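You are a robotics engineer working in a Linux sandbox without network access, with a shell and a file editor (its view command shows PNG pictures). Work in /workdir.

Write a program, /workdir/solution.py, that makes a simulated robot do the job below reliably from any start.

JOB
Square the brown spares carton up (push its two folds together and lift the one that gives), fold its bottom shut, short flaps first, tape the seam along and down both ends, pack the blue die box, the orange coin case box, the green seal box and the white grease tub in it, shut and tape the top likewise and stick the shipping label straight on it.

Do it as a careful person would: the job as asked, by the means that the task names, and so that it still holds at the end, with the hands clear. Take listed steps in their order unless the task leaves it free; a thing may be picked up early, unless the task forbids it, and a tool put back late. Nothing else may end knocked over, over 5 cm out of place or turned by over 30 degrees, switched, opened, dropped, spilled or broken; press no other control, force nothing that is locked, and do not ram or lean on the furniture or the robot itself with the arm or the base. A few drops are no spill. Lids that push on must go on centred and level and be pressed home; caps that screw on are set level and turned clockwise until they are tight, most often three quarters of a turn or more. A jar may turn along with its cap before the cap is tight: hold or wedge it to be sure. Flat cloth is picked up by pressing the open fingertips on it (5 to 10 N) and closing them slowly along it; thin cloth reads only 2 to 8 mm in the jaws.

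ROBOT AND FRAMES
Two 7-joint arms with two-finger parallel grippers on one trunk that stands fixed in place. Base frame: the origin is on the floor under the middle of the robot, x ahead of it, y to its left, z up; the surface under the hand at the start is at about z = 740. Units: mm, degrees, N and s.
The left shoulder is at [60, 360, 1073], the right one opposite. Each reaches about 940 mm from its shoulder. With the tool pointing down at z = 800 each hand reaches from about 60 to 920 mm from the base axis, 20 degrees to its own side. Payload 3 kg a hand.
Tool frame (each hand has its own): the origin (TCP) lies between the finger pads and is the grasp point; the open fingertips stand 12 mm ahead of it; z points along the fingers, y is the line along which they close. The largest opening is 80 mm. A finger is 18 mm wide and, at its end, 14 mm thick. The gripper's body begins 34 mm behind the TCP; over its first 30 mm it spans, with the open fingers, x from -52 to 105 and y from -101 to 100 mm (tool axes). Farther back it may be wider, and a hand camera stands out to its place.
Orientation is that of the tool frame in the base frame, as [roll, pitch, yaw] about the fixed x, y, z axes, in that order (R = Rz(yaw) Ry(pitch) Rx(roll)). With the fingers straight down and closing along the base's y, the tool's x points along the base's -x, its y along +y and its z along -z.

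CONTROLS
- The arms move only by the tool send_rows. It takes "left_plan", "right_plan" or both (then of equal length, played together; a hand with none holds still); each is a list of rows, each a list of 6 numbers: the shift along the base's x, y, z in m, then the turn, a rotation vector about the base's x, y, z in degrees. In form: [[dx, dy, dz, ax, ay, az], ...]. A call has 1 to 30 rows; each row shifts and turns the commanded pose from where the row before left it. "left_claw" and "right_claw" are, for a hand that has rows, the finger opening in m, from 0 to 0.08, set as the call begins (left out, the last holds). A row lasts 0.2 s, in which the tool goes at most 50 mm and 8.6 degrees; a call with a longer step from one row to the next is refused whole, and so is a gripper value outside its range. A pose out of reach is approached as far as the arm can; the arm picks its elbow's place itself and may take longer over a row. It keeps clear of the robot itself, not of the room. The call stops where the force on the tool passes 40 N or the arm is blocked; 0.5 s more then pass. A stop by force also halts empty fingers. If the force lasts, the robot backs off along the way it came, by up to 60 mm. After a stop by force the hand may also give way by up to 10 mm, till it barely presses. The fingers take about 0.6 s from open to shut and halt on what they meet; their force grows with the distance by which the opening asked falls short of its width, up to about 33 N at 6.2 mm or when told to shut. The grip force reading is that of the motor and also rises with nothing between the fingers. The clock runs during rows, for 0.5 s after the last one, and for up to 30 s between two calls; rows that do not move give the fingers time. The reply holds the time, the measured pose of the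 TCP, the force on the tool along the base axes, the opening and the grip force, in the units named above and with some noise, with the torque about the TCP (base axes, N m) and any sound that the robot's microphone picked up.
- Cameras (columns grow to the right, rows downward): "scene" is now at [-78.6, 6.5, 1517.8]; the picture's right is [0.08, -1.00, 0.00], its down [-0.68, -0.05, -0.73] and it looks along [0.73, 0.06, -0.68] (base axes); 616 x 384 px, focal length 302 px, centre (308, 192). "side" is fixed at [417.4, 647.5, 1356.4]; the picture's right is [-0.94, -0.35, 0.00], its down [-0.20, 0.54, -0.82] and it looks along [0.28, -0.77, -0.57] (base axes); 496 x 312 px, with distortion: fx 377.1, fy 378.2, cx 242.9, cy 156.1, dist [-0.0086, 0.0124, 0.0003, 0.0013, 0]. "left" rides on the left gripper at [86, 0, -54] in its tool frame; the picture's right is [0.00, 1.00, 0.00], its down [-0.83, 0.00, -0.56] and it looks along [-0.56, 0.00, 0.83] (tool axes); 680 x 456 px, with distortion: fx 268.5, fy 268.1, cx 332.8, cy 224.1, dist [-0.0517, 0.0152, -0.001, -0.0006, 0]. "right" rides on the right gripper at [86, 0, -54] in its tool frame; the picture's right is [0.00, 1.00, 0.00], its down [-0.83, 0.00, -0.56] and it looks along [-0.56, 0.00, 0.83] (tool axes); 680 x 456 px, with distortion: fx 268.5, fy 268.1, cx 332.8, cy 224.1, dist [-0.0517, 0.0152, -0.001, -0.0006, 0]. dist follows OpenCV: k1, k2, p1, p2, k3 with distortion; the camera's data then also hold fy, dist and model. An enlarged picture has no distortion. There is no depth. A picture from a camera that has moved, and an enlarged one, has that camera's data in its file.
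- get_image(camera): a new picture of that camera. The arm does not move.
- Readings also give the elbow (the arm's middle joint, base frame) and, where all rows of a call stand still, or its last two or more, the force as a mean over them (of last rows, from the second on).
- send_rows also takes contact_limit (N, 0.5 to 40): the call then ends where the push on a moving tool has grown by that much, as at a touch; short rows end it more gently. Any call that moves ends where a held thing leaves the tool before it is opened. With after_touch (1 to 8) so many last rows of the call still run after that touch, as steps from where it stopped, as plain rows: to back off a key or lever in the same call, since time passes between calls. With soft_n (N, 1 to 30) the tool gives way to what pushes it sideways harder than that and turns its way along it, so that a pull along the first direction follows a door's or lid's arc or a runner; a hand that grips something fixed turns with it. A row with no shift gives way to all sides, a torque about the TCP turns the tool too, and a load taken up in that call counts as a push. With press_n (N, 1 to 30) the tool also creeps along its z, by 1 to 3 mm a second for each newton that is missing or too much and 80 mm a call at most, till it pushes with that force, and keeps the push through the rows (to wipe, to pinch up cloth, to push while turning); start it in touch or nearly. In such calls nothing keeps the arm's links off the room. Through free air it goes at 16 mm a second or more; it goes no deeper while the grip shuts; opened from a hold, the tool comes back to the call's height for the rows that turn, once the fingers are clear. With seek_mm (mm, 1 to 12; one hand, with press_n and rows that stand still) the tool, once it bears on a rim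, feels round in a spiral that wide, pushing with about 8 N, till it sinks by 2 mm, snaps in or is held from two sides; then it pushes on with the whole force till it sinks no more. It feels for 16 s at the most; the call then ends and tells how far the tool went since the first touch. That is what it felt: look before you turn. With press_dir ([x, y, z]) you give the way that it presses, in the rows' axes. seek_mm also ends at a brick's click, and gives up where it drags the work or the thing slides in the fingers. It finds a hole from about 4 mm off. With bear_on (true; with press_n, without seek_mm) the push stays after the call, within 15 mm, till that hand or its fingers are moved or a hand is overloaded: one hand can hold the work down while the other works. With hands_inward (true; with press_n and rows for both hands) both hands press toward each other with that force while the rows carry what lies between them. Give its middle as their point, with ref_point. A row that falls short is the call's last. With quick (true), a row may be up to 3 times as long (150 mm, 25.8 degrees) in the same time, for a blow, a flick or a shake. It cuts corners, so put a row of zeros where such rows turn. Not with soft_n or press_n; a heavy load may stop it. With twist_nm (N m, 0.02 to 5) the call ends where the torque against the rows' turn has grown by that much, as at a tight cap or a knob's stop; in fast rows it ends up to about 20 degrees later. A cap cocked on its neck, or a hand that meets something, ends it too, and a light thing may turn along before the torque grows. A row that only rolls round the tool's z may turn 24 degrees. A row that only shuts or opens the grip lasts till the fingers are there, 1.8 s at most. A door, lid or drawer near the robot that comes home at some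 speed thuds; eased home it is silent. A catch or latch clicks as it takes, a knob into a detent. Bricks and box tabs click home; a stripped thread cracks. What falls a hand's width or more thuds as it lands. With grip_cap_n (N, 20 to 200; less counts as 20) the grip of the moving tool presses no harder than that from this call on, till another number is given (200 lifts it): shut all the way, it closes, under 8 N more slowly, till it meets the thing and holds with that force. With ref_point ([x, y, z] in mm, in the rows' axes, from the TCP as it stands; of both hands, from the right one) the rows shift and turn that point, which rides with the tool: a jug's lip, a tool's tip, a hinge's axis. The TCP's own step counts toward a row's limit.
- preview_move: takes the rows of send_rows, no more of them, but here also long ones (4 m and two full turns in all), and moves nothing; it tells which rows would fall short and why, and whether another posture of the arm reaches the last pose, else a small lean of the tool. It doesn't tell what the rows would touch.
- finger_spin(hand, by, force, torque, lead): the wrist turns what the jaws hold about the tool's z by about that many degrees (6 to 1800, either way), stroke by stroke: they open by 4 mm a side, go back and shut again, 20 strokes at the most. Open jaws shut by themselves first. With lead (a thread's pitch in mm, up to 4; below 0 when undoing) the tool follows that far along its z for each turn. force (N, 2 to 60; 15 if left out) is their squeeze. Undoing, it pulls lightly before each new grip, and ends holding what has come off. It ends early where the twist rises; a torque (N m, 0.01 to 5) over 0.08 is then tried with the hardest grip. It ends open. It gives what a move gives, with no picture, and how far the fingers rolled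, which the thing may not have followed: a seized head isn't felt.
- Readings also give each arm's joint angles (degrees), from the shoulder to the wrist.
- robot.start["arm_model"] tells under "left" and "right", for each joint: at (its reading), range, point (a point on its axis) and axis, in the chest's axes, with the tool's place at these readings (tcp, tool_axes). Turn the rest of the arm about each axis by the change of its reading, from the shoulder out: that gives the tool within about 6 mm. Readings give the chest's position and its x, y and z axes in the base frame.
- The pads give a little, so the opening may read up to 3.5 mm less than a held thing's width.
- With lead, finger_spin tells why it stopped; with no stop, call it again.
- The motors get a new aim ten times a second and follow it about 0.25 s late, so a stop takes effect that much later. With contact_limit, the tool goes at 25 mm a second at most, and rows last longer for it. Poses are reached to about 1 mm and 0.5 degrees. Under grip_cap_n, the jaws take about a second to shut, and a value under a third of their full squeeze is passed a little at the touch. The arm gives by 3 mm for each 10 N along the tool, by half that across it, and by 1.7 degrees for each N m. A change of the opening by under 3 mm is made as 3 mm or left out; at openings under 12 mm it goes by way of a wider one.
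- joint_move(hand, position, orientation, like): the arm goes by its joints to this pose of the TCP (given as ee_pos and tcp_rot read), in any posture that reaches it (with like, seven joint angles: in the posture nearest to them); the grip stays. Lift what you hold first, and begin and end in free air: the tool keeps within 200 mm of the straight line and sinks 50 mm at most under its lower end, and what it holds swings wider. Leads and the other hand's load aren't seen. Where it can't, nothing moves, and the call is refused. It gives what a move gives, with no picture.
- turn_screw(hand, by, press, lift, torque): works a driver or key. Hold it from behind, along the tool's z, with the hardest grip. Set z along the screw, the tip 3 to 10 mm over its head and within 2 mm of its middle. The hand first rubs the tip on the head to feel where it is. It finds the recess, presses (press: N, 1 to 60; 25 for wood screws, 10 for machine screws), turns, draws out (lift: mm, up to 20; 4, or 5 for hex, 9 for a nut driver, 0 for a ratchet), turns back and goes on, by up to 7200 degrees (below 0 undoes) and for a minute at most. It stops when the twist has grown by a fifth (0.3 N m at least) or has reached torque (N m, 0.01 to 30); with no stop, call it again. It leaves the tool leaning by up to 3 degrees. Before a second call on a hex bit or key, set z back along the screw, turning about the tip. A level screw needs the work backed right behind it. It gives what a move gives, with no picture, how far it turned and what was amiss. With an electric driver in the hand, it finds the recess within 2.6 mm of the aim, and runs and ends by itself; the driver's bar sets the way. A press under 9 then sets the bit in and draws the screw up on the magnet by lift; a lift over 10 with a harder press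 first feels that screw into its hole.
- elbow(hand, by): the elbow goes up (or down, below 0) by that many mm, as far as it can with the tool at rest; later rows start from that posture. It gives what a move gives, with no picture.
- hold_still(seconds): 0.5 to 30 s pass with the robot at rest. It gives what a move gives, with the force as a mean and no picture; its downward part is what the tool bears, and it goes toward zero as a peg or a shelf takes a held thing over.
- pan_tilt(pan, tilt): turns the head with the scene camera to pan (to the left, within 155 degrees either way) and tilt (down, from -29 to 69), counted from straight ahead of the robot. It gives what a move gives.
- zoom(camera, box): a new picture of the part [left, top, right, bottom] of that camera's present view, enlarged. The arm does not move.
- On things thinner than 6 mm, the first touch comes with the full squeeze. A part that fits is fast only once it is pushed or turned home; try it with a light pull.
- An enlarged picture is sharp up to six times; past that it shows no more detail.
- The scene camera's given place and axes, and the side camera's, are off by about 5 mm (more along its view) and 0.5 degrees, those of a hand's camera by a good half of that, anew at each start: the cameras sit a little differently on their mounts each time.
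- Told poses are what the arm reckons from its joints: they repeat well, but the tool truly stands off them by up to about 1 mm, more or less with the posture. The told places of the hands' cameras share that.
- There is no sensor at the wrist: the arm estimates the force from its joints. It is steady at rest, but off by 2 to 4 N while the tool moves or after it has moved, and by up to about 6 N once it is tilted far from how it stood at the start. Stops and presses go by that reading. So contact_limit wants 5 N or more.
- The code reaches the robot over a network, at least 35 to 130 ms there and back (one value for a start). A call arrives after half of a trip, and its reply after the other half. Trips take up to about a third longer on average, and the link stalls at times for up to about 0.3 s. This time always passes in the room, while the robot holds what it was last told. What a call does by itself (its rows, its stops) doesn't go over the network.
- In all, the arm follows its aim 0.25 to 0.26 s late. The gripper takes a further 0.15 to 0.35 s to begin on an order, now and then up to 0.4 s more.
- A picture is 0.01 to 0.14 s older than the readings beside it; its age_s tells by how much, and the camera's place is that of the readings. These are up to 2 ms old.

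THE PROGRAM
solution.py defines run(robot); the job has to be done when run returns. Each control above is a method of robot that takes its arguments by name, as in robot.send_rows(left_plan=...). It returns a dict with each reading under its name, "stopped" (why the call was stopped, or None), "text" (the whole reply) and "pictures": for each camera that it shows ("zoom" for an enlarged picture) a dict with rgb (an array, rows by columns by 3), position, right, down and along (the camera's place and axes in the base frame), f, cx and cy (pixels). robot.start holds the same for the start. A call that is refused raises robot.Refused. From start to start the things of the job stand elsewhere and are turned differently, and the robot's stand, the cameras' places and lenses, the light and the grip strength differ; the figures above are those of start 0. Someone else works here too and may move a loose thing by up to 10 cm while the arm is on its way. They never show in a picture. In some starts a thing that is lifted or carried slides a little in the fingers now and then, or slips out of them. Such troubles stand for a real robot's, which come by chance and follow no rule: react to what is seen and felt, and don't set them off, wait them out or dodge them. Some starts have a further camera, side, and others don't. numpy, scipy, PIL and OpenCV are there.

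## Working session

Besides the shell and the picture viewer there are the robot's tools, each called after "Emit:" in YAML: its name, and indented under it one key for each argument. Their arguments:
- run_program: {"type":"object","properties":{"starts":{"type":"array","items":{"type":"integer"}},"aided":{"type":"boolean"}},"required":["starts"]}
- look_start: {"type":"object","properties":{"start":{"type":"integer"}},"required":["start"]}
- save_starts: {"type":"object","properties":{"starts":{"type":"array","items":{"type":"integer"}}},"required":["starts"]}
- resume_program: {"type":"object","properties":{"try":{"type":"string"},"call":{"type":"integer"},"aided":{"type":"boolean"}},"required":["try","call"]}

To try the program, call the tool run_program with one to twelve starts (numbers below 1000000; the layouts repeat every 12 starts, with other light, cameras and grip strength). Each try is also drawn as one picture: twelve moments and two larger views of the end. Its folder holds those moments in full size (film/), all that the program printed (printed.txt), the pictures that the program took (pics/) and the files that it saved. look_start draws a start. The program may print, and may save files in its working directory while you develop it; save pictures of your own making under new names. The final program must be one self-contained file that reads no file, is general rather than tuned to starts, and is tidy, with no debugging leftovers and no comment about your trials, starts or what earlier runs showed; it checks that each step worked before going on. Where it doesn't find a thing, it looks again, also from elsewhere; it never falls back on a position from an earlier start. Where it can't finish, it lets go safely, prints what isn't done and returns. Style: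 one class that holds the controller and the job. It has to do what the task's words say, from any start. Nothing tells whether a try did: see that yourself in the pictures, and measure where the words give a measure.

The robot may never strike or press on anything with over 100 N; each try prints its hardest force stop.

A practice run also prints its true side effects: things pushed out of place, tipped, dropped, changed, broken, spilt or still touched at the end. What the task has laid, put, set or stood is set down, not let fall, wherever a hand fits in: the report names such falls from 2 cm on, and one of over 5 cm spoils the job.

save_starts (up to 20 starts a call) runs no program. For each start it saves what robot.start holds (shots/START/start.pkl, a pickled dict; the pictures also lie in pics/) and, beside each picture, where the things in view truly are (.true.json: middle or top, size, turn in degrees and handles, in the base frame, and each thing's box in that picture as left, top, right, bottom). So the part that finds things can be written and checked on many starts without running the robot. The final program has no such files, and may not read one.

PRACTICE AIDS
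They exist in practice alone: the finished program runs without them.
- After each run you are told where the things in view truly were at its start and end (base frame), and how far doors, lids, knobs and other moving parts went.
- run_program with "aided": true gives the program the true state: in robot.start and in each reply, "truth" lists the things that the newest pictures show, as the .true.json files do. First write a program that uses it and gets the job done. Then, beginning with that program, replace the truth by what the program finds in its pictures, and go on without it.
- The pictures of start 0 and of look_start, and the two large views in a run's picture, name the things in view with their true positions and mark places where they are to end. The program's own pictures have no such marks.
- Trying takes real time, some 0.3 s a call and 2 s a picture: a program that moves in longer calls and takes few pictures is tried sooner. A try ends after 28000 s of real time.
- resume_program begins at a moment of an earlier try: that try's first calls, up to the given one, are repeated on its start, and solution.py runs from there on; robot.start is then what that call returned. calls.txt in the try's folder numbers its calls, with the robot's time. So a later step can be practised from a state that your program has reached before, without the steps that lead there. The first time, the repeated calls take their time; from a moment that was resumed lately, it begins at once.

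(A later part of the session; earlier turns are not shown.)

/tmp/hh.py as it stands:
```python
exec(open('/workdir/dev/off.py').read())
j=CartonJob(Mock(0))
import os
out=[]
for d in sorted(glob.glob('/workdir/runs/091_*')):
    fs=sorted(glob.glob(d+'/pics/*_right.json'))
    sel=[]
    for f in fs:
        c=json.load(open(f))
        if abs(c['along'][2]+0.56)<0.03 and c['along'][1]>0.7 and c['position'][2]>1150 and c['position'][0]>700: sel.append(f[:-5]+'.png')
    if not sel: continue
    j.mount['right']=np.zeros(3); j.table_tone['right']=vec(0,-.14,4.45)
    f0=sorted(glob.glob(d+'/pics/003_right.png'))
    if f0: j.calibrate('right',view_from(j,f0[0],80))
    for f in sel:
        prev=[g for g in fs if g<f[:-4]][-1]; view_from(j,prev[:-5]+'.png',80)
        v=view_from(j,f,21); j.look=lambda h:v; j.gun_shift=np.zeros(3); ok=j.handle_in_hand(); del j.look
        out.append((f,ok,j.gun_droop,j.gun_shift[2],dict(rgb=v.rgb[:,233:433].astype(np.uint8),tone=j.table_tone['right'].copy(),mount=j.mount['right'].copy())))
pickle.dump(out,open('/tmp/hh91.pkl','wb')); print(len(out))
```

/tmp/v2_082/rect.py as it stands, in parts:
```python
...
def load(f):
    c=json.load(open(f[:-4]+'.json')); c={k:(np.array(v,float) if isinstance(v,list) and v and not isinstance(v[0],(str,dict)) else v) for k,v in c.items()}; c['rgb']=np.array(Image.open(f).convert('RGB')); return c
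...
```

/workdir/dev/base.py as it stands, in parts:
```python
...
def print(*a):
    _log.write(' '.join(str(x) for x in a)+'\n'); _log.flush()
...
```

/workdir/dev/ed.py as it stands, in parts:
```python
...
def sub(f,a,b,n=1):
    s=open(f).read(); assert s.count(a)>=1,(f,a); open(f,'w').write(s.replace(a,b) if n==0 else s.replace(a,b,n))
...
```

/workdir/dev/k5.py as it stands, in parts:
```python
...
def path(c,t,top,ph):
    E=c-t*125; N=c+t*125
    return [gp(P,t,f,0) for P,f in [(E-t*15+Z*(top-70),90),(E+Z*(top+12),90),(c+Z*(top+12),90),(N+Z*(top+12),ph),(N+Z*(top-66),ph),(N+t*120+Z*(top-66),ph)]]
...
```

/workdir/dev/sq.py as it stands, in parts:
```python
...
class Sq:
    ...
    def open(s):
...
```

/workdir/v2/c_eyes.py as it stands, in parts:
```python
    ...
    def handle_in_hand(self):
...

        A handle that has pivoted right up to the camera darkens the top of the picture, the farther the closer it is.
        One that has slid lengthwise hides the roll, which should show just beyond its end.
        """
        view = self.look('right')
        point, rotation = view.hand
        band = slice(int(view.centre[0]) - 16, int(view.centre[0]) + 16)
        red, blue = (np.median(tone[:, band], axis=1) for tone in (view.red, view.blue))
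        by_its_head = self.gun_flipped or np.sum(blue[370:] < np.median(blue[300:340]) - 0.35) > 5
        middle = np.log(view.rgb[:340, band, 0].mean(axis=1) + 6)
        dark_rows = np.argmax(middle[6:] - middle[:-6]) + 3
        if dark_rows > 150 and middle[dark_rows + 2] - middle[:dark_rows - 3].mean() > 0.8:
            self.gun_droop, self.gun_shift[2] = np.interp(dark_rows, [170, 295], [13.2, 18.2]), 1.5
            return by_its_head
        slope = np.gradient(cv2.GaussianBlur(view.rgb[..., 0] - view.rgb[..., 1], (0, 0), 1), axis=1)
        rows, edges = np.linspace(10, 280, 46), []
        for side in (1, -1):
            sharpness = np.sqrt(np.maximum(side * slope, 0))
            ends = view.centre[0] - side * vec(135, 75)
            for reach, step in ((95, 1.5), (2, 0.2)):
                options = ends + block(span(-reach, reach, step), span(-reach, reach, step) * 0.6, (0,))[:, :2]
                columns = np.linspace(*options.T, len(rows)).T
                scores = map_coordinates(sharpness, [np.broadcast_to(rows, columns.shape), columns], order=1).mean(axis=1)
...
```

View /tmp/m.png

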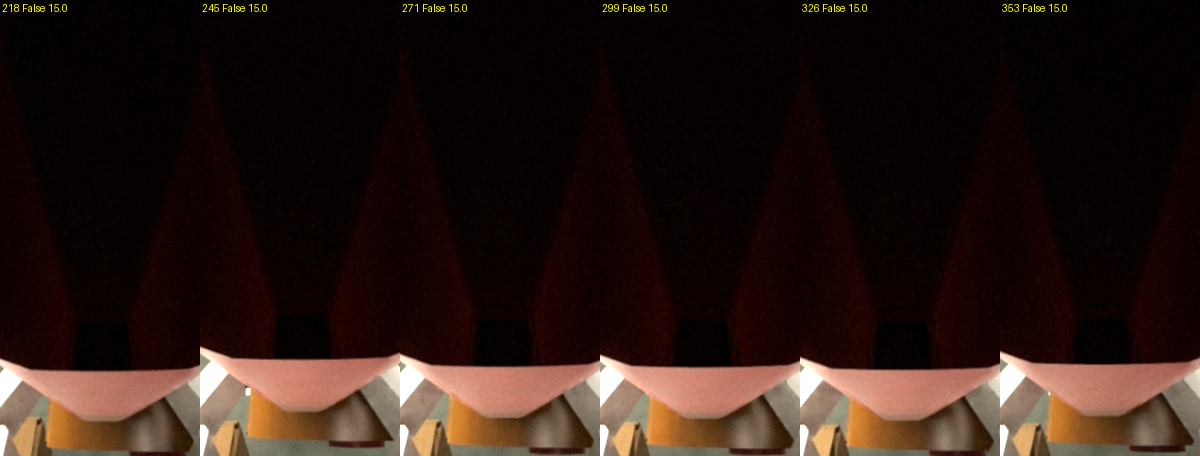

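```bash
cd /workdir; grep -n -i "droop" runs/091_start82/printed.txt | head -30; cat v2/truth.py | sed -n 1,103p
```

```text
GUN_GRIP=58
_log=open('log.txt','w')
def say(*a):
    _log.write(' '.join(str(x) for x in a)+'\n'); _log.flush()
np.set_printoptions(precision=1,suppress=True,linewidth=200)
KNOWN=('time:','chest','head pan','left joints allow','right joints allow','stops so far','heard')+tuple(h+k for h in('left_','right_') for k in('ee_pos','tcp_rot','ft_force','moment','grip_width','grasp_force','joint angles','elbow:','mean force'))
import sys
class Dev(CartonJob):
    loud=True
    def __init__(s,robot):
        s.T={}; s.n=0; s.cams={}; super().__init__(robot); s.take(robot.start)
    def take(s,d):
        for c,p in (d.get('pictures') or {}).items(): s.cams[c]=p
        for x in d.get('truth') or []: s.T[x['name'].replace('brown spares ','')]=dict(x,t=s.n)
    def call(s,name,**kw):
        s.n+=1; d=super().call(name,**kw); s.take(d)
        if name not in('get_image','zoom','preview_move'):
            odd=[l for l in d['text'].split('\n') if not l.startswith(KNOWN)]
            if (odd or d['stopped']) and 'as much as was asked' not in str(odd): say('   !!',s.n,str(odd or d['stopped'])[:200])
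        return d
    def move(s,paths,**kw):
        k=len(s.heard); ok=super().move(paths,**kw)
        if s.loud or not ok:
            f=sys._getframe(1)
            while f.f_code.co_name in('go','shift','grip'): f=f.f_back
            o=[]
            for h in paths:
                e=s.pose(h)[0]-s.aim[h][0]; o.append(f"{h[0]}{s.pose(h)[0].round().astype(int)}"+(f" e{e}" if np.abs(e).max()>2 else '')+(f" F{s.force(h).round().astype(int)}" if np.abs(s.force(h)).max()>3.5 else '')+f" w{s.opening(h):.0f}")
            say(f"#{s.n} {s.state['time']:.0f}s {f.f_code.co_name[:12]}",*o,s.heard[k:].replace('heard: ',''))
        return ok
    def q(s,*hs):
        for h in hs or HANDS: say('   q',h,np.round(s.state[h+'_joint angles']).astype(int))
    def pic(s,c='scene'): return s.call('get_image',camera=c)['pictures'][c]
    def peek(s,c,P,r):
        if c in HANDS:
            p,R=s.pose(c); A=R@np.column_stack([[0,1,0],[-.828,0,-.561],[-.561,0,.828]]); k=dict(position=p+R@vec(86,0,-54),right=A[:,0],down=A[:,1],along=A[:,2],f=268.5,cx=332.8,cy=224.1); W,H=680,456
        else:
            k=s.cams.get(c) or s.pic(c); H,W=k['rgb'].shape[:2]
        d=np.array(P,float)-k['position']; z=d@k['along']; u=k['cx']+k['f']*(d@k['right'])/z; v=k['cy']+k['f']*(d@k['down'])/z
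        half=min(W/2,k['f']*r/z); hh=half*H/W; u=np.clip(u,half,W-half); v=np.clip(v,hh,H-hh)
        return s.call('zoom',camera=c,box=[int(u-half),int(v-hh),int(u+half),int(v+hh)])
    def tell(s):
        t=s.T.get('carton',{}); say('   carton',t.get('centre'),'yaw',t.get('yaw'),'tilt',t.get('tilt'),t.get('t'),'|',' '.join(f"{''.join(w[0] for w in n.split()[1:])}={x['now']:.0f}"+('' if x['t']>=s.n-1 else '?') for n,x in sorted(s.T.items(),key=lambda kv:kv[0].split()[::-1]) if 'now' in x and abs(x['now'])>1.5 and n!='carton back wall'))
    NM={'blue':'blue die box','orange':'orange coin case box','green':'green seal box','red':'white grease tub'}
    def fresh(s,name):
        t=s.T.get(name); return t if t and t['t']>=s.n-1 else None
    def see_goods(s,colour,*a,**k):
        g=super().see_goods(colour,*a,**k); t=s.fresh(s.NM[colour])
        say('  see',colour,g.point[:2],'%.0f'%g.yaw,'' if g.flat else g.size,'g',*['%.2f'%x for x in s.last],*(['err',(g.point-t['centre'])[:2],'%.0f'%wrap(g.yaw-t['yaw'],180)*(colour!='red'),'tilt %s'%t['tilt'] if t['tilt'] else ''] if t else [])); return g
    def see_flat(s,*a):
        super().see_flat(*a); t=s.fresh('carton'); say('  flat',s.mid[:2],'%.1f'%s.yaw,*(['err',(s.mid-t['centre'])[:2],'%.1f'%wrap(s.yaw-t['yaw'],180)] if t else []))
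    def label_in(s,view):
        r=super().label_in(view); t=s.fresh('shipping label')
        if r and t: say('  label',r[0],'%.1f'%bearing(r[1]),'err',r[0]+19*r[1]-t['centre'],'%.1f'%wrap(bearing(r[1])-t['yaw']-90,180))
        return r
    def label_in_hand(s,g):
        r=super().label_in_hand(g); t=s.fresh('shipping label'); o=[]
        if t:
            p,R=s.pose('left'); w=heading(t['yaw']); n=R[:,1]; w=unit(w-Z*(w@n)/n[2]); w=w*np.sign(w@R[:,0]); k=np.degrees(np.arctan2(w@R[:,2],w@R[:,0])); o=['true %.1f'%k,turn(Y,k)@R.T@(vec(*t['centre'])-p)]
        say('  label in hand',np.array(g),'->',r and np.array(r),'g%.2f'%s.last,*o); return r
    def label_on_carton(s,*a):
        r=super().label_on_carton(*a); t=s.fresh('shipping label')
        if r: say('  label on: u %.0f v %.0f angle %.1f'%((r[0]-s.mid)@s.along,(r[0]-s.mid)@s.across,r[1]),t and (r[0]-t['centre'],wrap(t['yaw']+90-s.yaw,180),t['tilt'],t['foot_top_z']))
        return r
    def see_carton(s,views,shape,*a):
        r=super().see_carton(views,shape,*a); t=s.fresh('carton'); o=[]
        if t:
            f=at_height(t['centre'],TABLE); y=s.yaw+wrap(t['yaw']-s.yaw,180); d=s.mid-f
            o=['err u %.1f v %.1f yaw %.1f'%(d@heading(y),abs(d@heading(y+90))-76.7*(shape is not tube),s.yaw-y)]
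        say('  carton',s.mid[:2],'%.1f'%s.yaw,r and np.array(r),'grade %.2f'%s.last,*o)
        if t: s.tell()
        return r
    def see_gun(s,*a):
        p,y=super().see_gun(*a); t=s.fresh('red tape gun')
        say('  gun',p[:2],'%.1f'%y,'g%.2f'%s.last+' FLIPPED'*s.gun_flipped,*(['err',(p-GUN_GRIP*heading(t['yaw'])-t['handles'][0])[:2],'%.1f'%wrap(y-t['yaw'])] if t else [])); return p,y
    def handle_in_hand(j):
        r=super().handle_in_hand(); t=j.fresh('red tape gun'); o=[]
        if t:
            p,R=j.pose('right'); h=R.T@(vec(*t['handles'][0])-p); c=R.T@(vec(*t['centre'])-p); d=np.degrees(np.arctan2(c[2]-h[2],h[0]-c[0])); o=['true %.1f'%d,h-turn(Y,d)@vec(GUN_GRIP,0,0)]
        say('  in hand %.1f'%j.gun_droop,j.gun_shift,*o); return r
    def listen(s,k):
        n=s.heard.count('rip'); r=super().listen(k); say('  listen',k,n,r)
        if k=='near end': s.q('right')
        return r
    def tape_seen(s,*a):
        r=super().tape_seen(*a); say('  cover',r,np.round(np.array(s.last)*100).tolist()); return r
    def in_carton(s,c):
        r=super().in_carton(c); t=s.fresh(s.NM[c]); d=t and vec(*t['centre'])-s.mid
        say('  in carton',c,r and np.array(r),t and (vec(d@s.along,d@s.across),t['foot_top_z'],t['tilt'],round(wrap(t['yaw']-s.yaw,180)))); return r
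import pickle,base64,traceback
def work(robot,first=0,last=99,state=None,loud=True):
    j=Dev(robot); j.loud=loud
    if state: vars(j).update(pickle.loads(base64.b64decode(state)))
    if state and first<8 and first!=5: j.overview=j.look('left')
    try:
        for i,(name,step) in list(enumerate(j.steps()))[first:last+1]:
            pickle.dump({k:v for k,v in vars(j).items() if k not in('robot','state','overview','views','T','cams','loud')},open(f'cp{i}.pkl','wb'))
            say(f'== {i} {name} @{j.n} {j.state["time"]:.0f}s'); step()
        j.home(*HANDS); say('== done',j.state['time'])
    except Exception:
        say(traceback.format_exc()[-700:]); j.pic()
    return j
```

```bash
cd /workdir; python3 - <<'E'
import pickle,numpy as np
o=pickle.load(open('/tmp/hh_old.pkl','rb'))+pickle.load(open('/tmp/hh91.pkl','rb'))
for f,ok,d,s,x in o:
    rgb=x['rgb'].astype(float)
    m=np.log(rgb[:390,84:116,0].mean(axis=1)+6)
    r=np.argmax(m[6:]-m[:-6])+3
    c=m[r+2]-m[:r-3].mean() if r>3 else 0
    if d>9 or c>0.5: print(f.split('runs/')[1],ok,round(d,1),round(s,1),r,round(c,2))
E
```

```text
083_start46/pics/199_right.png True 17.7 1.5 282 2.42
083_start46/pics/265_right.png True 17.9 1.5 288 2.45
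083_start46/pics/427_right.png True 13.4 1.5 174 2.12
083_start55/pics/163_right.png True 18.2 1.5 308 2.41
083_start55/pics/224_right.png True 18.2 1.5 310 2.31
083_start55/pics/275_right.png True 18.2 1.5 310 2.34
083_start55/pics/326_right.png True 18.2 1.5 309 2.41
083_start55/pics/493_right.png True 18.2 1.5 303 2.35
084_start55/pics/164_right.png True 18.2 1.5 308 2.3
086_start55/pics/166_right.png True 18.2 1.5 310 2.34
086_start55/pics/241_right.png True 18.2 1.5 302 2.39
086_start55/pics/311_right.png True 18.2 1.5 307 2.39
086_start55/pics/380_right.png True 18.2 1.5 300 2.14
088_start70/pics/374_right.png False 15 0.0 233 -0.09
088_start70/pics/420_right.png False 15 0.0 335 -0.21
091_start82/pics/218_right.png False 15 0.0 370 2.51
091_start82/pics/245_right.png False 15 0.0 359 2.59
091_start82/pics/271_right.png False 15 0.0 366 2.57
091_start82/pics/299_right.png False 15 0.0 366 2.49
091_start82/pics/326_right.png False 15 0.0 368 2.39
091_start82/pics/353_right.png False 15 0.0 364 2.64
```

```bash
cd /workdir; grep -h "in hand" runs/091_start82/log.txt runs/083_start55/log.txt runs/086_start55/log.txt runs/083_start46/log.txt| grep -v label | head -50; grep -n "gun" runs/091_start82/log.txt | head -12; python3 - <<'E'
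import json,glob
for d in ['091_start82','086_start55','083_start46','091_start81']:
    fs=sorted(glob.glob('/workdir/runs/'+d+'/calls.txt'))
    print(d,open(fs[0]).read().split('\n')[0][:200])
E
```

```text
  in hand 15.0 [0. 0. 0.] true 18.2 [-2.5 -0.   2.1]
  in hand 8.3 [0.  0.  0.4] true 18.6 [-3.3  0.5  1.2]
  in hand 15.0 [0. 0. 0.] true 19.6 [-0.8 -0.7  3.5]
  in hand 10.3 [0.  0.  3.3] true 19.7 [-1.8  0.1  2.9]
  in hand 15.0 [0. 0. 0.] true 18.8 [-2.6 -0.1  3. ]
  in hand 5.4 [ 0.   0.  -4.3] true 18.3 [-2.7  0.3  2. ]
  in hand 15.0 [0. 0. 0.] true 18.1 [-2.3 -0.3  2.3]
  in hand 6.7 [ 0.   0.  -2.3] true 18.4 [-3.4  0.5  1.5]
  in hand 15.0 [0. 0. 0.] true 18.5 [-2.9 -0.5  1.6]
  in hand 8.2 [0.  0.  0.7] true 18.3 [-3.3  0.4  1.6]
  in hand 15.0 [0. 0. 0.] true 19.5 [-2.2 -0.6  2.7]
  in hand -1.3 [  0.    0.  -10.8] true 19.2 [-2.5  0.6  2.3]
  in hand 18.2 [0.  0.  1.5] true 18.7 [-2.1 -0.4  2.2]
  in hand 18.2 [-5.4  0.   1.5] true 18.2 [-11.    0.3   3.7]
  in hand 18.2 [0.  0.  1.5] true 18.1 [-4.8 -0.6  1.6]
  in hand 18.2 [-4.4  0.   1.5] true 18.1 [-8.8  0.3  3.3]
  in hand 18.2 [0.  0.  1.5] true 18.3 [-3.8 -0.8  2.1]
  in hand 15.0 [-2.5  0.   1.5] true 14.2 [2.  0.4 0.3]
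  in hand 18.2 [0.  0.  1.5] true 18.6 [-3.   0.2  2.1]
  in hand 18.2 [-3.3  0.   1.5] true 18.2 [-7.6  0.4  2.9]
  in hand 18.2 [0.  0.  1.5] true 19.2 [-4.   0.1  3.9]
  in hand 18.2 [-7.8  0.   1.5] true 19.6 [-11.4   0.4   4.9]
  in hand 18.2 [0.  0.  1.5] true 18.1 [-2.6 -0.4  2.4]
  in hand 18.2 [-2.5  0.   1.5] true 18.4 [-5.2 -0.1  2.3]
  in hand 18.2 [0.  0.  1.5] true 19.3 [-2.8 -0.7  4. ]
  in hand 18.2 [-3.4  0.   1.5] true 19.5 [-4.9 -0.   4.2]
  in hand 18.2 [0.  0.  1.5] true 19.0 [-3.1  0.   2.7]
  in hand 18.2 [-4.5  0.   1.5] true 18.3 [-5.5  0.7  3. ]
  in hand 18.2 [0.  0.  1.5] true 19.4 [-4.6 -0.2  4.9]
  in hand 18.2 [-5.9  0.   1.5] true 19.8 [-6.1  0.3  4.7]
  in hand 17.7 [0.  0.  1.5] true 18.8 [-5.   0.1  3.4]
  in hand 16.5 [-4.7  0.   1.5] true 17.4 [-7.9  0.6  4.2]
  in hand 17.9 [0.  0.  1.5] true 18.8 [-4.3  0.2  2.3]
  in hand 17.4 [-4.8  0.   1.5] true 17.3 [-7.5 -0.6  2.6]
  in hand 13.4 [0.  0.  1.5] true 14.3 [-2.7 -0.   1.9]
  in hand 13.2 [-3.   0.   1.5] true 13.5 [-7.9  0.5  3.2]
164:  gun [ 726.9 -620. ] 18.4 g0.90 err [-0.6  1.1] 1.4
168:  gun [ 721.2 -622.7] 17.5 g0.92 err [-6.3 -1.7] 0.5
170:#175 373s grip_gun r[ 724 -622  769] w52 
171:#176 374s grip_gun r[ 724 -622  768] w22 
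172:#177 376s take_gun r[ 724 -621  798] F[-2 -2 -5] w22 
180:#185 393s level_gun r[ 640 -451 1039] F[-2 -1 -5] w22 
182:#187 395s lay_gun r[ 727 -620  824] F[-1  1 -5] w22 
185:#190 402s lay_gun r[ 727 -620  825] w52 
187:  gun [ 732.1 -623.6] 20.8 g0.90 err [-0.4 -0.4] 0.8
189:  gun [ 731.  -623.7] 20.8 g0.89 err [-1.5 -0.5] 0.8
193:  gun [ 726.6 -625.8] 20.5 g0.92 err [-5.9 -2.7] 0.5
195:#200 413s grip_gun r[ 729 -624  770] w52 
091_start82 1 2.4 s send_rows
086_start55 1 2.0 s send_rows
083_start46 1 2.3 s send_rows
091_start81 1 2.2 s send_rows
```

```bash
cd /workdir; tail -22 runs/091_start88/log.txt | cut -c1-200; ls runs/091_start88/pics | tail -12; cat v2/c_eyes.py | sed -n 1,175p
```

```text
#228 497s draw_back r[ 769 -350 1169] w80 
#229 499s draw_back r[ 768 -351 1270] F[ 0 -4  0] w80 
#230 503s swing r[ 721 -340  925] w80 
#232 505s swing r[ 660 -450 1025] w80 
#234 507s swing r[ 661 -231 1024] w80 
#236 510s swing r[ 720 -542 1024] w80 
, line 1703, in pass_gun
    self.take_gun()
    ~~~~~~~~~~~~~^^
  File "solution.py", line 987, in take_gun
    point, yaw = self.see_gun(self.gun_near, False)
                 ~~~~~~~~~~~~^^^^^^^^^^^^^^^^^^^^^^
  File "solution.py", line 1847, in see_gun
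    p,y=super().see_gun(*a); t=s.fresh('red tape gun')
        ~~~~~~~~~~~~~~~^^^^
  File "solution.py", line 915, in see_gun
    self.gun_near, yaw, self.gun_flipped = self.find('tape gun', 'right', spots, self.gun_in)
                                           ~~~~~~~~~^^^^^^^^^^^^^^^^^^^^^^^^^^^^^^^^^^^^^^^^^
  File "solution.py", line 547, in find
    raise RuntimeError(f'cannot find the {what}')
RuntimeError: cannot find the tape gun

259_right.json
259_right.png
272_right.json
272_right.png
274_right.json
274_right.png
276_right.json
276_right.png
278_right.json
278_right.png
279_scene.json
279_scene.png

    # ------------------------------------------------------------------ eyes

    def look(self, hand):
        """A picture of a hand's camera: its place, and its colours as logarithms relative to the table's."""
        picture = self.call('get_image', camera=hand)['pictures'][hand]
        axes = np.column_stack([picture['right'], picture['down'], picture['along']])
        focal, centre = vec(picture['f'], picture.get('fy', picture['f'])), vec(picture['cx'], picture['cy'])
        lens = np.array([[focal[0], 0, centre[0]], [0, focal[1], centre[1]], [0, 0, 1]])
        rgb = cv2.undistort(np.asarray(picture['rgb'], np.float32), lens, vec(*picture.get('dist', [0] * 5)))
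        logs = np.log(cv2.GaussianBlur(rgb, (0, 0), 0.7) + 6)
        tones = logs[..., 0] - logs[..., 1], logs[..., 2] - logs[..., 1], logs.mean(axis=2)
        view = SimpleNamespace(origin=picture['position'] + axes @ self.mount[hand], axes=axes, focal=focal,
                               centre=centre, rgb=rgb, light=tones[2], hand=self.pose(hand))
        point, rotation = view.hand
        gap = self.opening(hand) / 2
        finger = np.vstack([block((-11, 11), (gap - 1, gap + 16), (12,)), block((-13, 13), (gap + 2, gap + 28), (-34,))])
        parts = [finger, finger * (1, -1, 1), block((-22, 22), (-100, 100), (-33, -40))]
        view.open = silhouette(view, [part @ rotation.T + point for part in parts]) == 0
        grid = block(range(600, 950, 8), range(-650, 450, 8), (TABLE,))
        values = np.column_stack([sample(view, tone, grid) for tone in tones])
        grey = values[np.abs(values[:, :2] - self.table_tone[hand][:2]).max(axis=1) < 0.16]
        if len(grey) > 300:
            self.table_tone[hand] = np.median(grey, axis=0)
        view.red, view.blue, view.light = (tone - np.float32(base) for tone, base in zip(tones, self.table_tone[hand]))
        return view

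    def calibrate(self, hand, view):
        """Finds how the camera sits on its mount, from the outlines of the black pads of the open fingers."""
        point, rotation = view.hand
        slopes = [cv2.Sobel(cv2.GaussianBlur(view.light, (0, 0), 1), -1, *order) / 8 for order in ((1, 0), (0, 1))]
        outline = np.array([(9, 0.5, 9.2), (9, 9.8, 9.2), (9, 9.8, -5.8), (-9, 9.8, -5.8), (-9, 1, -5.8)])
        outline[:, 1] += self.opening(hand) / 2
        expected, found, reach = [], [], 40
        for side in (1, -1):
            corners = project(view, outline * (1, side, 1) @ rotation.T + point)
            votes = 0
            for first, last in zip(corners, corners[1:]):
                outward = side * unit(last - first)[::-1] * (1, -1)
                contrast = np.clip(slopes[0] * outward[0] + slopes[1] * outward[1], -0.12, 0.12).astype(np.float32)
                for pixel in np.linspace(first, last, 14)[1:-1]:
                    votes = votes + cv2.getRectSubPix(contrast, (2 * reach + 1,) * 2, tuple(map(float, pixel)))
            peak = np.unravel_index(np.argmax(cv2.GaussianBlur(votes, (0, 0), 0.8)), votes.shape)
            expected.append(corners.mean(axis=0) - view.centre)
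            found.append(expected[-1] + peak[::-1] - reach)
        depth = (rotation @ outline.mean(axis=0) + point - view.origin) @ view.axes[:, 2]
        true_depth = depth * (expected[0] - expected[1])[0] / (found[0] - found[1])[0]
        aside = (np.mean(expected, axis=0) * depth - np.mean(found, axis=0) * true_depth) / view.focal
        offset = vec(*aside, depth - true_depth)
        if abs((found[0] - found[1])[1]) > 6 or np.abs(offset).max() > 15:
            return None
        self.mount[hand] = offset
        return offset

    @staticmethod
    def edge_in(view):
        """Where the table's front edge passes the work place, or None."""
        xs, ys = np.arange(440, 700.0), np.arange(WORK_Y - 500, WORK_Y + 200, 10.0)
        grid = block(xs, ys, (TABLE,)).reshape(len(xs), len(ys), 3)
        table = cv2.blur(np.nan_to_num(sample(view, evidence(view, 'table'), grid)), (1, 15))
        step = table[16:] - table[:-16]

        def strength(row, slope):
            rows = np.clip(row + np.round(slope * (ys - WORK_Y)).astype(int), 0, len(step) - 1)
            return step[rows, range(len(ys))].mean()

        best, row = max((strength(row, slope), row) for row in range(len(step)) for slope in np.linspace(-0.1, 0.1, 21))
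        return xs[row + 8] if best > 0.6 else None

    @staticmethod
    def search(views, seeds, materials, shape, yaws, least, within, scatter=0):
        """Fits the shape to the materials, on a patch of the material seeds: (grade, x, y, yaw), grade 0 if none."""
        maps = [filled(np.maximum(filled(evidence(view, seeds), seeds in GOODS), evidence(view, *materials))) * view.open
                for view in views]
        middles = [part.mean(axis=0) for part in shape]
        offsets = block((0, -scatter, scatter), (0, -scatter, scatter), (0,)) if scatter else [np.zeros(3)]
        points = [point for point in blobs(views[0], evidence(views[0], seeds), TABLE + middles[0][2], least) if within(point)]
        results = [(0, 0, 0, 0)]
        for point in points[:3]:
            starts = [(*(point + offset - turn(Z, yaw) @ middle)[:2], yaw) for yaw in yaws for middle in middles for offset in offsets]
            start = max(starts, key=lambda start: covered(views, maps, placed(shape, *start)))
            values, grade = fit(views, maps, lambda *place: placed(shape, *place), start, (8, 8, 8))
            parts = placed(shape, *values)
            if (covered(views, [evidence(view, seeds) > 0 for view in views], parts) > 40
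                    and all(covered(views, maps, [part]) > 40 for part in parts)):
                results.append((grade, *values))
        return max(results)

    def find(self, what, hand, spots, finder):
        """Looks down from each of the spots in turn (None: from where the hand is) till finder has a result."""
        for spot in spots:
            if spot is not None:
                self.swing(hand, spot, 180, claw=80)
            result = finder(self.look(hand))
            if result is not None:
                return result
        raise RuntimeError(f'cannot find the {what}')

    def survey(self):
        """Calibrates the hands' cameras and finds the table's edge, the label, the carton and the goods."""
        spots = {hand: [vec(650 + dx, WORK_Y + 280 * side + dy, TABLE + 320 + dz)
                        for dx, dy, dz in ((0, 0, 0), (60, -90 * side, -20), (-50, 70 * side, 30), (70, 90 * side, -40))]
                 for hand, side in HANDS.items()}
        self.move({hand: [(at_height(self.aim[hand][0], TABLE + 320), None), (spots[hand][0], DOWN)] for hand in HANDS},
                  claws=dict.fromkeys(HANDS, 80), rest=2)
        for hand in HANDS:
            spots[hand][0] = None
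            self.find('pads of the fingers', hand, spots[hand], lambda view: self.calibrate(hand, view))
        self.edge = self.find('edge of the table', 'right', spots['right'], self.edge_in)
        self.see_flat(spots['right'])
        self.carton_block = 75, (376, 252, 12)
        self.overview = self.look('left')
        self.label = self.find('label', 'left', spots['left'], self.label_in)
        for colour in GOODS:
            self.see_goods(colour, spots['left'])

    def on_table(self, point):
        return self.edge - 10 < point[0] < self.edge + 420

    def see_flat(self, spots):
        def finder(view):
            grade, *place = self.search([view], 'card', ['card'], FLAT, range(-150, -29, 10), 20000, self.on_table)
            return place if grade > 0.85 else None

        x, y, self.yaw = self.find('flat carton', 'right', spots, finder)
        self.mid = vec(x, y, TABLE)

    def label_in(self, view):
        """The point on the label's middle line where its stiff end begins, and the way that it points."""
        grade, x, y, yaw = self.search([view], 'white', ['white'], label(LABEL_HEIGHT), range(-60, 61, 15), 3000,
                                       lambda point: self.on_table(point) and -200 < point[1] < 450)
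        way = heading(wrap(yaw, 180))
        return (vec(x, y, LABEL_HEIGHT) - LABEL_FOLD * way, way) if grade > 0.8 else None

    def watch(self, height):
        """Takes both hands to either side of the carton, above height, and returns their views."""
        self.home(*HANDS, claw=80, then={hand: at_height(self.mid + vec(-20, 185 * side, 0), height + 85)
                                         for hand, side in HANDS.items()})
        return [self.look(hand) for hand in HANDS]

    def see_carton(self, height, shape, extras=(), steps=()):
        """Fits shape(*extras) to the card that is seen from above height; moves mid and yaw and returns the extras.

        Without a good fit it looks again from higher up, and then takes the best fair one; None if there is none.
        """
        offsets = (0, 0, 0), (0, 70, 25), (0, -70, -25), (70, 0, -25), (-70, 0, 25), (0, 0, 60), (0, 0, -60)
        best, best_grade = None, 0.68
        for lift, offset in itertools.product((0, 70), offsets):
            if offset == offsets[0]:
                views = self.watch(height + lift)
                maps = [filled(evidence(view, 'card', 'tape')) * view.open for view in views]
            start = *(vec(*self.mid[:2], self.yaw) + offset), *extras
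            values, grade = fit(views, maps, lambda x, y, yaw, *more: placed(shape(*more), x, y, yaw), start, (12, 12, 5, *steps))
            if grade > best_grade:
                best, best_grade = values, grade
            if grade > 0.8:
                break
        self.last = best_grade
        if best is None:
            return None
        self.mid, self.yaw = vec(*best[:2], TABLE), self.yaw + wrap(best[2] - self.yaw, 180)
        return list(best[3:])

    def see_standing(self, rim, short=0, long=0):
        """Measures the standing carton and the angles of its long flaps; its flaps must be about as given."""
        height = rim + FLAP * cos(short if abs(long) > 45 else 0)
        if long == 90:
            angles = self.see_carton(height, lambda: standing(rim, 90, 90, 90))
        else:
            angles = self.see_carton(height, lambda *angles: standing(rim, short, *angles), (long, long, 0), (8, 8, 6))
        self.need(angles is not None, 'the carton does not stand as it should')
        self.flaps = angles[:2]
        self.carton_block = 0, (LENGTH + 8, WIDTH + 8, rim - TABLE + FLAP * cos(short))

    def handle_in_hand(self):
```

```bash
cd /workdir; python3 - <<'E'
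exec(open('/workdir/dev/ed.py').read())
sub('c_eyes.py',"""        by_its_head = self.gun_flipped or np.sum(blue[370:] < np.median(blue[300:340]) - 0.35) > 5
        middle = np.log(view.rgb[:340, band, 0].mean(axis=1) + 6)
        dark_rows = np.argmax(middle[6:] - middle[:-6]) + 3
        if dark_rows > 150 and middle[dark_rows + 2] - middle[:dark_rows - 3].mean() > 0.8:
            self.gun_droop, self.gun_shift[2] = np.interp(dark_rows, [170, 295], [13.2, 18.2]), 1.5
            return by_its_head
""","""        middle = np.log(view.rgb[:410, band, 0].mean(axis=1) + 6)
        dark_rows = np.argmax(middle[6:] - middle[:-6]) + 3
        dark = dark_rows > 150 and middle[dark_rows + 2] - middle[:dark_rows - 3].mean() > 1.2
        lit = max(300, dark * (dark_rows + 5))
        by_its_head = self.gun_flipped or np.sum(blue[370:] < np.median(blue[lit:max(340, lit + 10)]) - 0.35) > 5
        if dark:
            self.gun_droop, self.gun_shift[2] = np.interp(dark_rows, [170, 295, 360], [13.2, 18.2, 18.7]), 1.5
            return by_its_head
""")
E
cat dev/ed.py | head -20; v2/go 0 99; sed -i "s#runs/091_\*#runs/0[89][1-8]_*#; s#/tmp/hh91.pkl#/tmp/hh2.pkl#" /tmp/hh.py; python3 /tmp/hh.py;  python3 - <<'E'
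import pickle
o={x[0]:x for x in pickle.load(open('/tmp/hh_old.pkl','rb'))+pickle.load(open('/tmp/hh91.pkl','rb'))}
for f,ok,d,s,x in pickle.load(open('/tmp/hh2.pkl','rb')):
    if not ok or (f in o and (o[f][1]!=ok or abs(o[f][2]-d)>0.01)): print(f.split('runs/')[1],ok,round(d,1),round(s,1),o.get(f,[0]*3)[1:3])
E
python3 - <<'E'
from PIL import Image
import os
if os.path.exists('/tmp/m.png'): os.remove('/tmp/m.png')
im=Image.new('RGB',(1360,912))
for i,n in enumerate([272,274,276,278]):
    im.paste(Image.open(f'/workdir/runs/091_start88/pics/{n}_right.png'),(680*(i%2),456*(i//2)))
im.save('/tmp/m.png')
E
```

```text
import os
os.chdir('/workdir/v2')
def sub(f,a,b,n=1):
    s=open(f).read(); assert s.count(a)>=1,(f,a); open(f,'w').write(s.replace(a,b) if n==0 else s.replace(a,b,n))
def between(f,a,b,new):
    s=open(f).read(); i=s.index(a); j=s.index(b,i) if b else len(s); open(f,'w').write(s[:i]+new+s[j:])
111
083_start55/pics/163_right.png True 18.3 1.5 (np.True_, np.float64(18.2))
083_start55/pics/224_right.png True 18.3 1.5 (np.True_, np.float64(18.2))
083_start55/pics/275_right.png True 18.3 1.5 (np.True_, np.float64(18.2))
083_start55/pics/326_right.png True 18.3 1.5 (np.True_, np.float64(18.2))
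083_start55/pics/493_right.png True 18.3 1.5 (np.True_, np.float64(18.2))
084_start55/pics/164_right.png True 18.3 1.5 (np.True_, np.float64(18.2))
086_start55/pics/166_right.png True 18.3 1.5 (np.True_, np.float64(18.2))
086_start55/pics/241_right.png True 18.3 1.5 (np.True_, np.float64(18.2))
086_start55/pics/311_right.png True 18.3 1.5 (np.True_, np.float64(18.2))
086_start55/pics/380_right.png True 18.2 1.5 (np.True_, np.float64(18.2))
088_start70/pics/374_right.png False 15 0.0 (np.False_, 15)
088_start70/pics/420_right.png False 15 0.0 (np.False_, 15)
091_start82/pics/218_right.png True 18.7 1.5 (np.False_, 15)
091_start82/pics/245_right.png True 18.7 1.5 (np.False_, 15)
091_start82/pics/271_right.png True 18.7 1.5 (np.False_, 15)
091_start82/pics/299_right.png True 18.7 1.5 (np.False_, 15)
091_start82/pics/326_right.png True 18.7 1.5 (np.False_, 15)
091_start82/pics/353_right.png True 18.7 1.5 (np.False_, 15)
```

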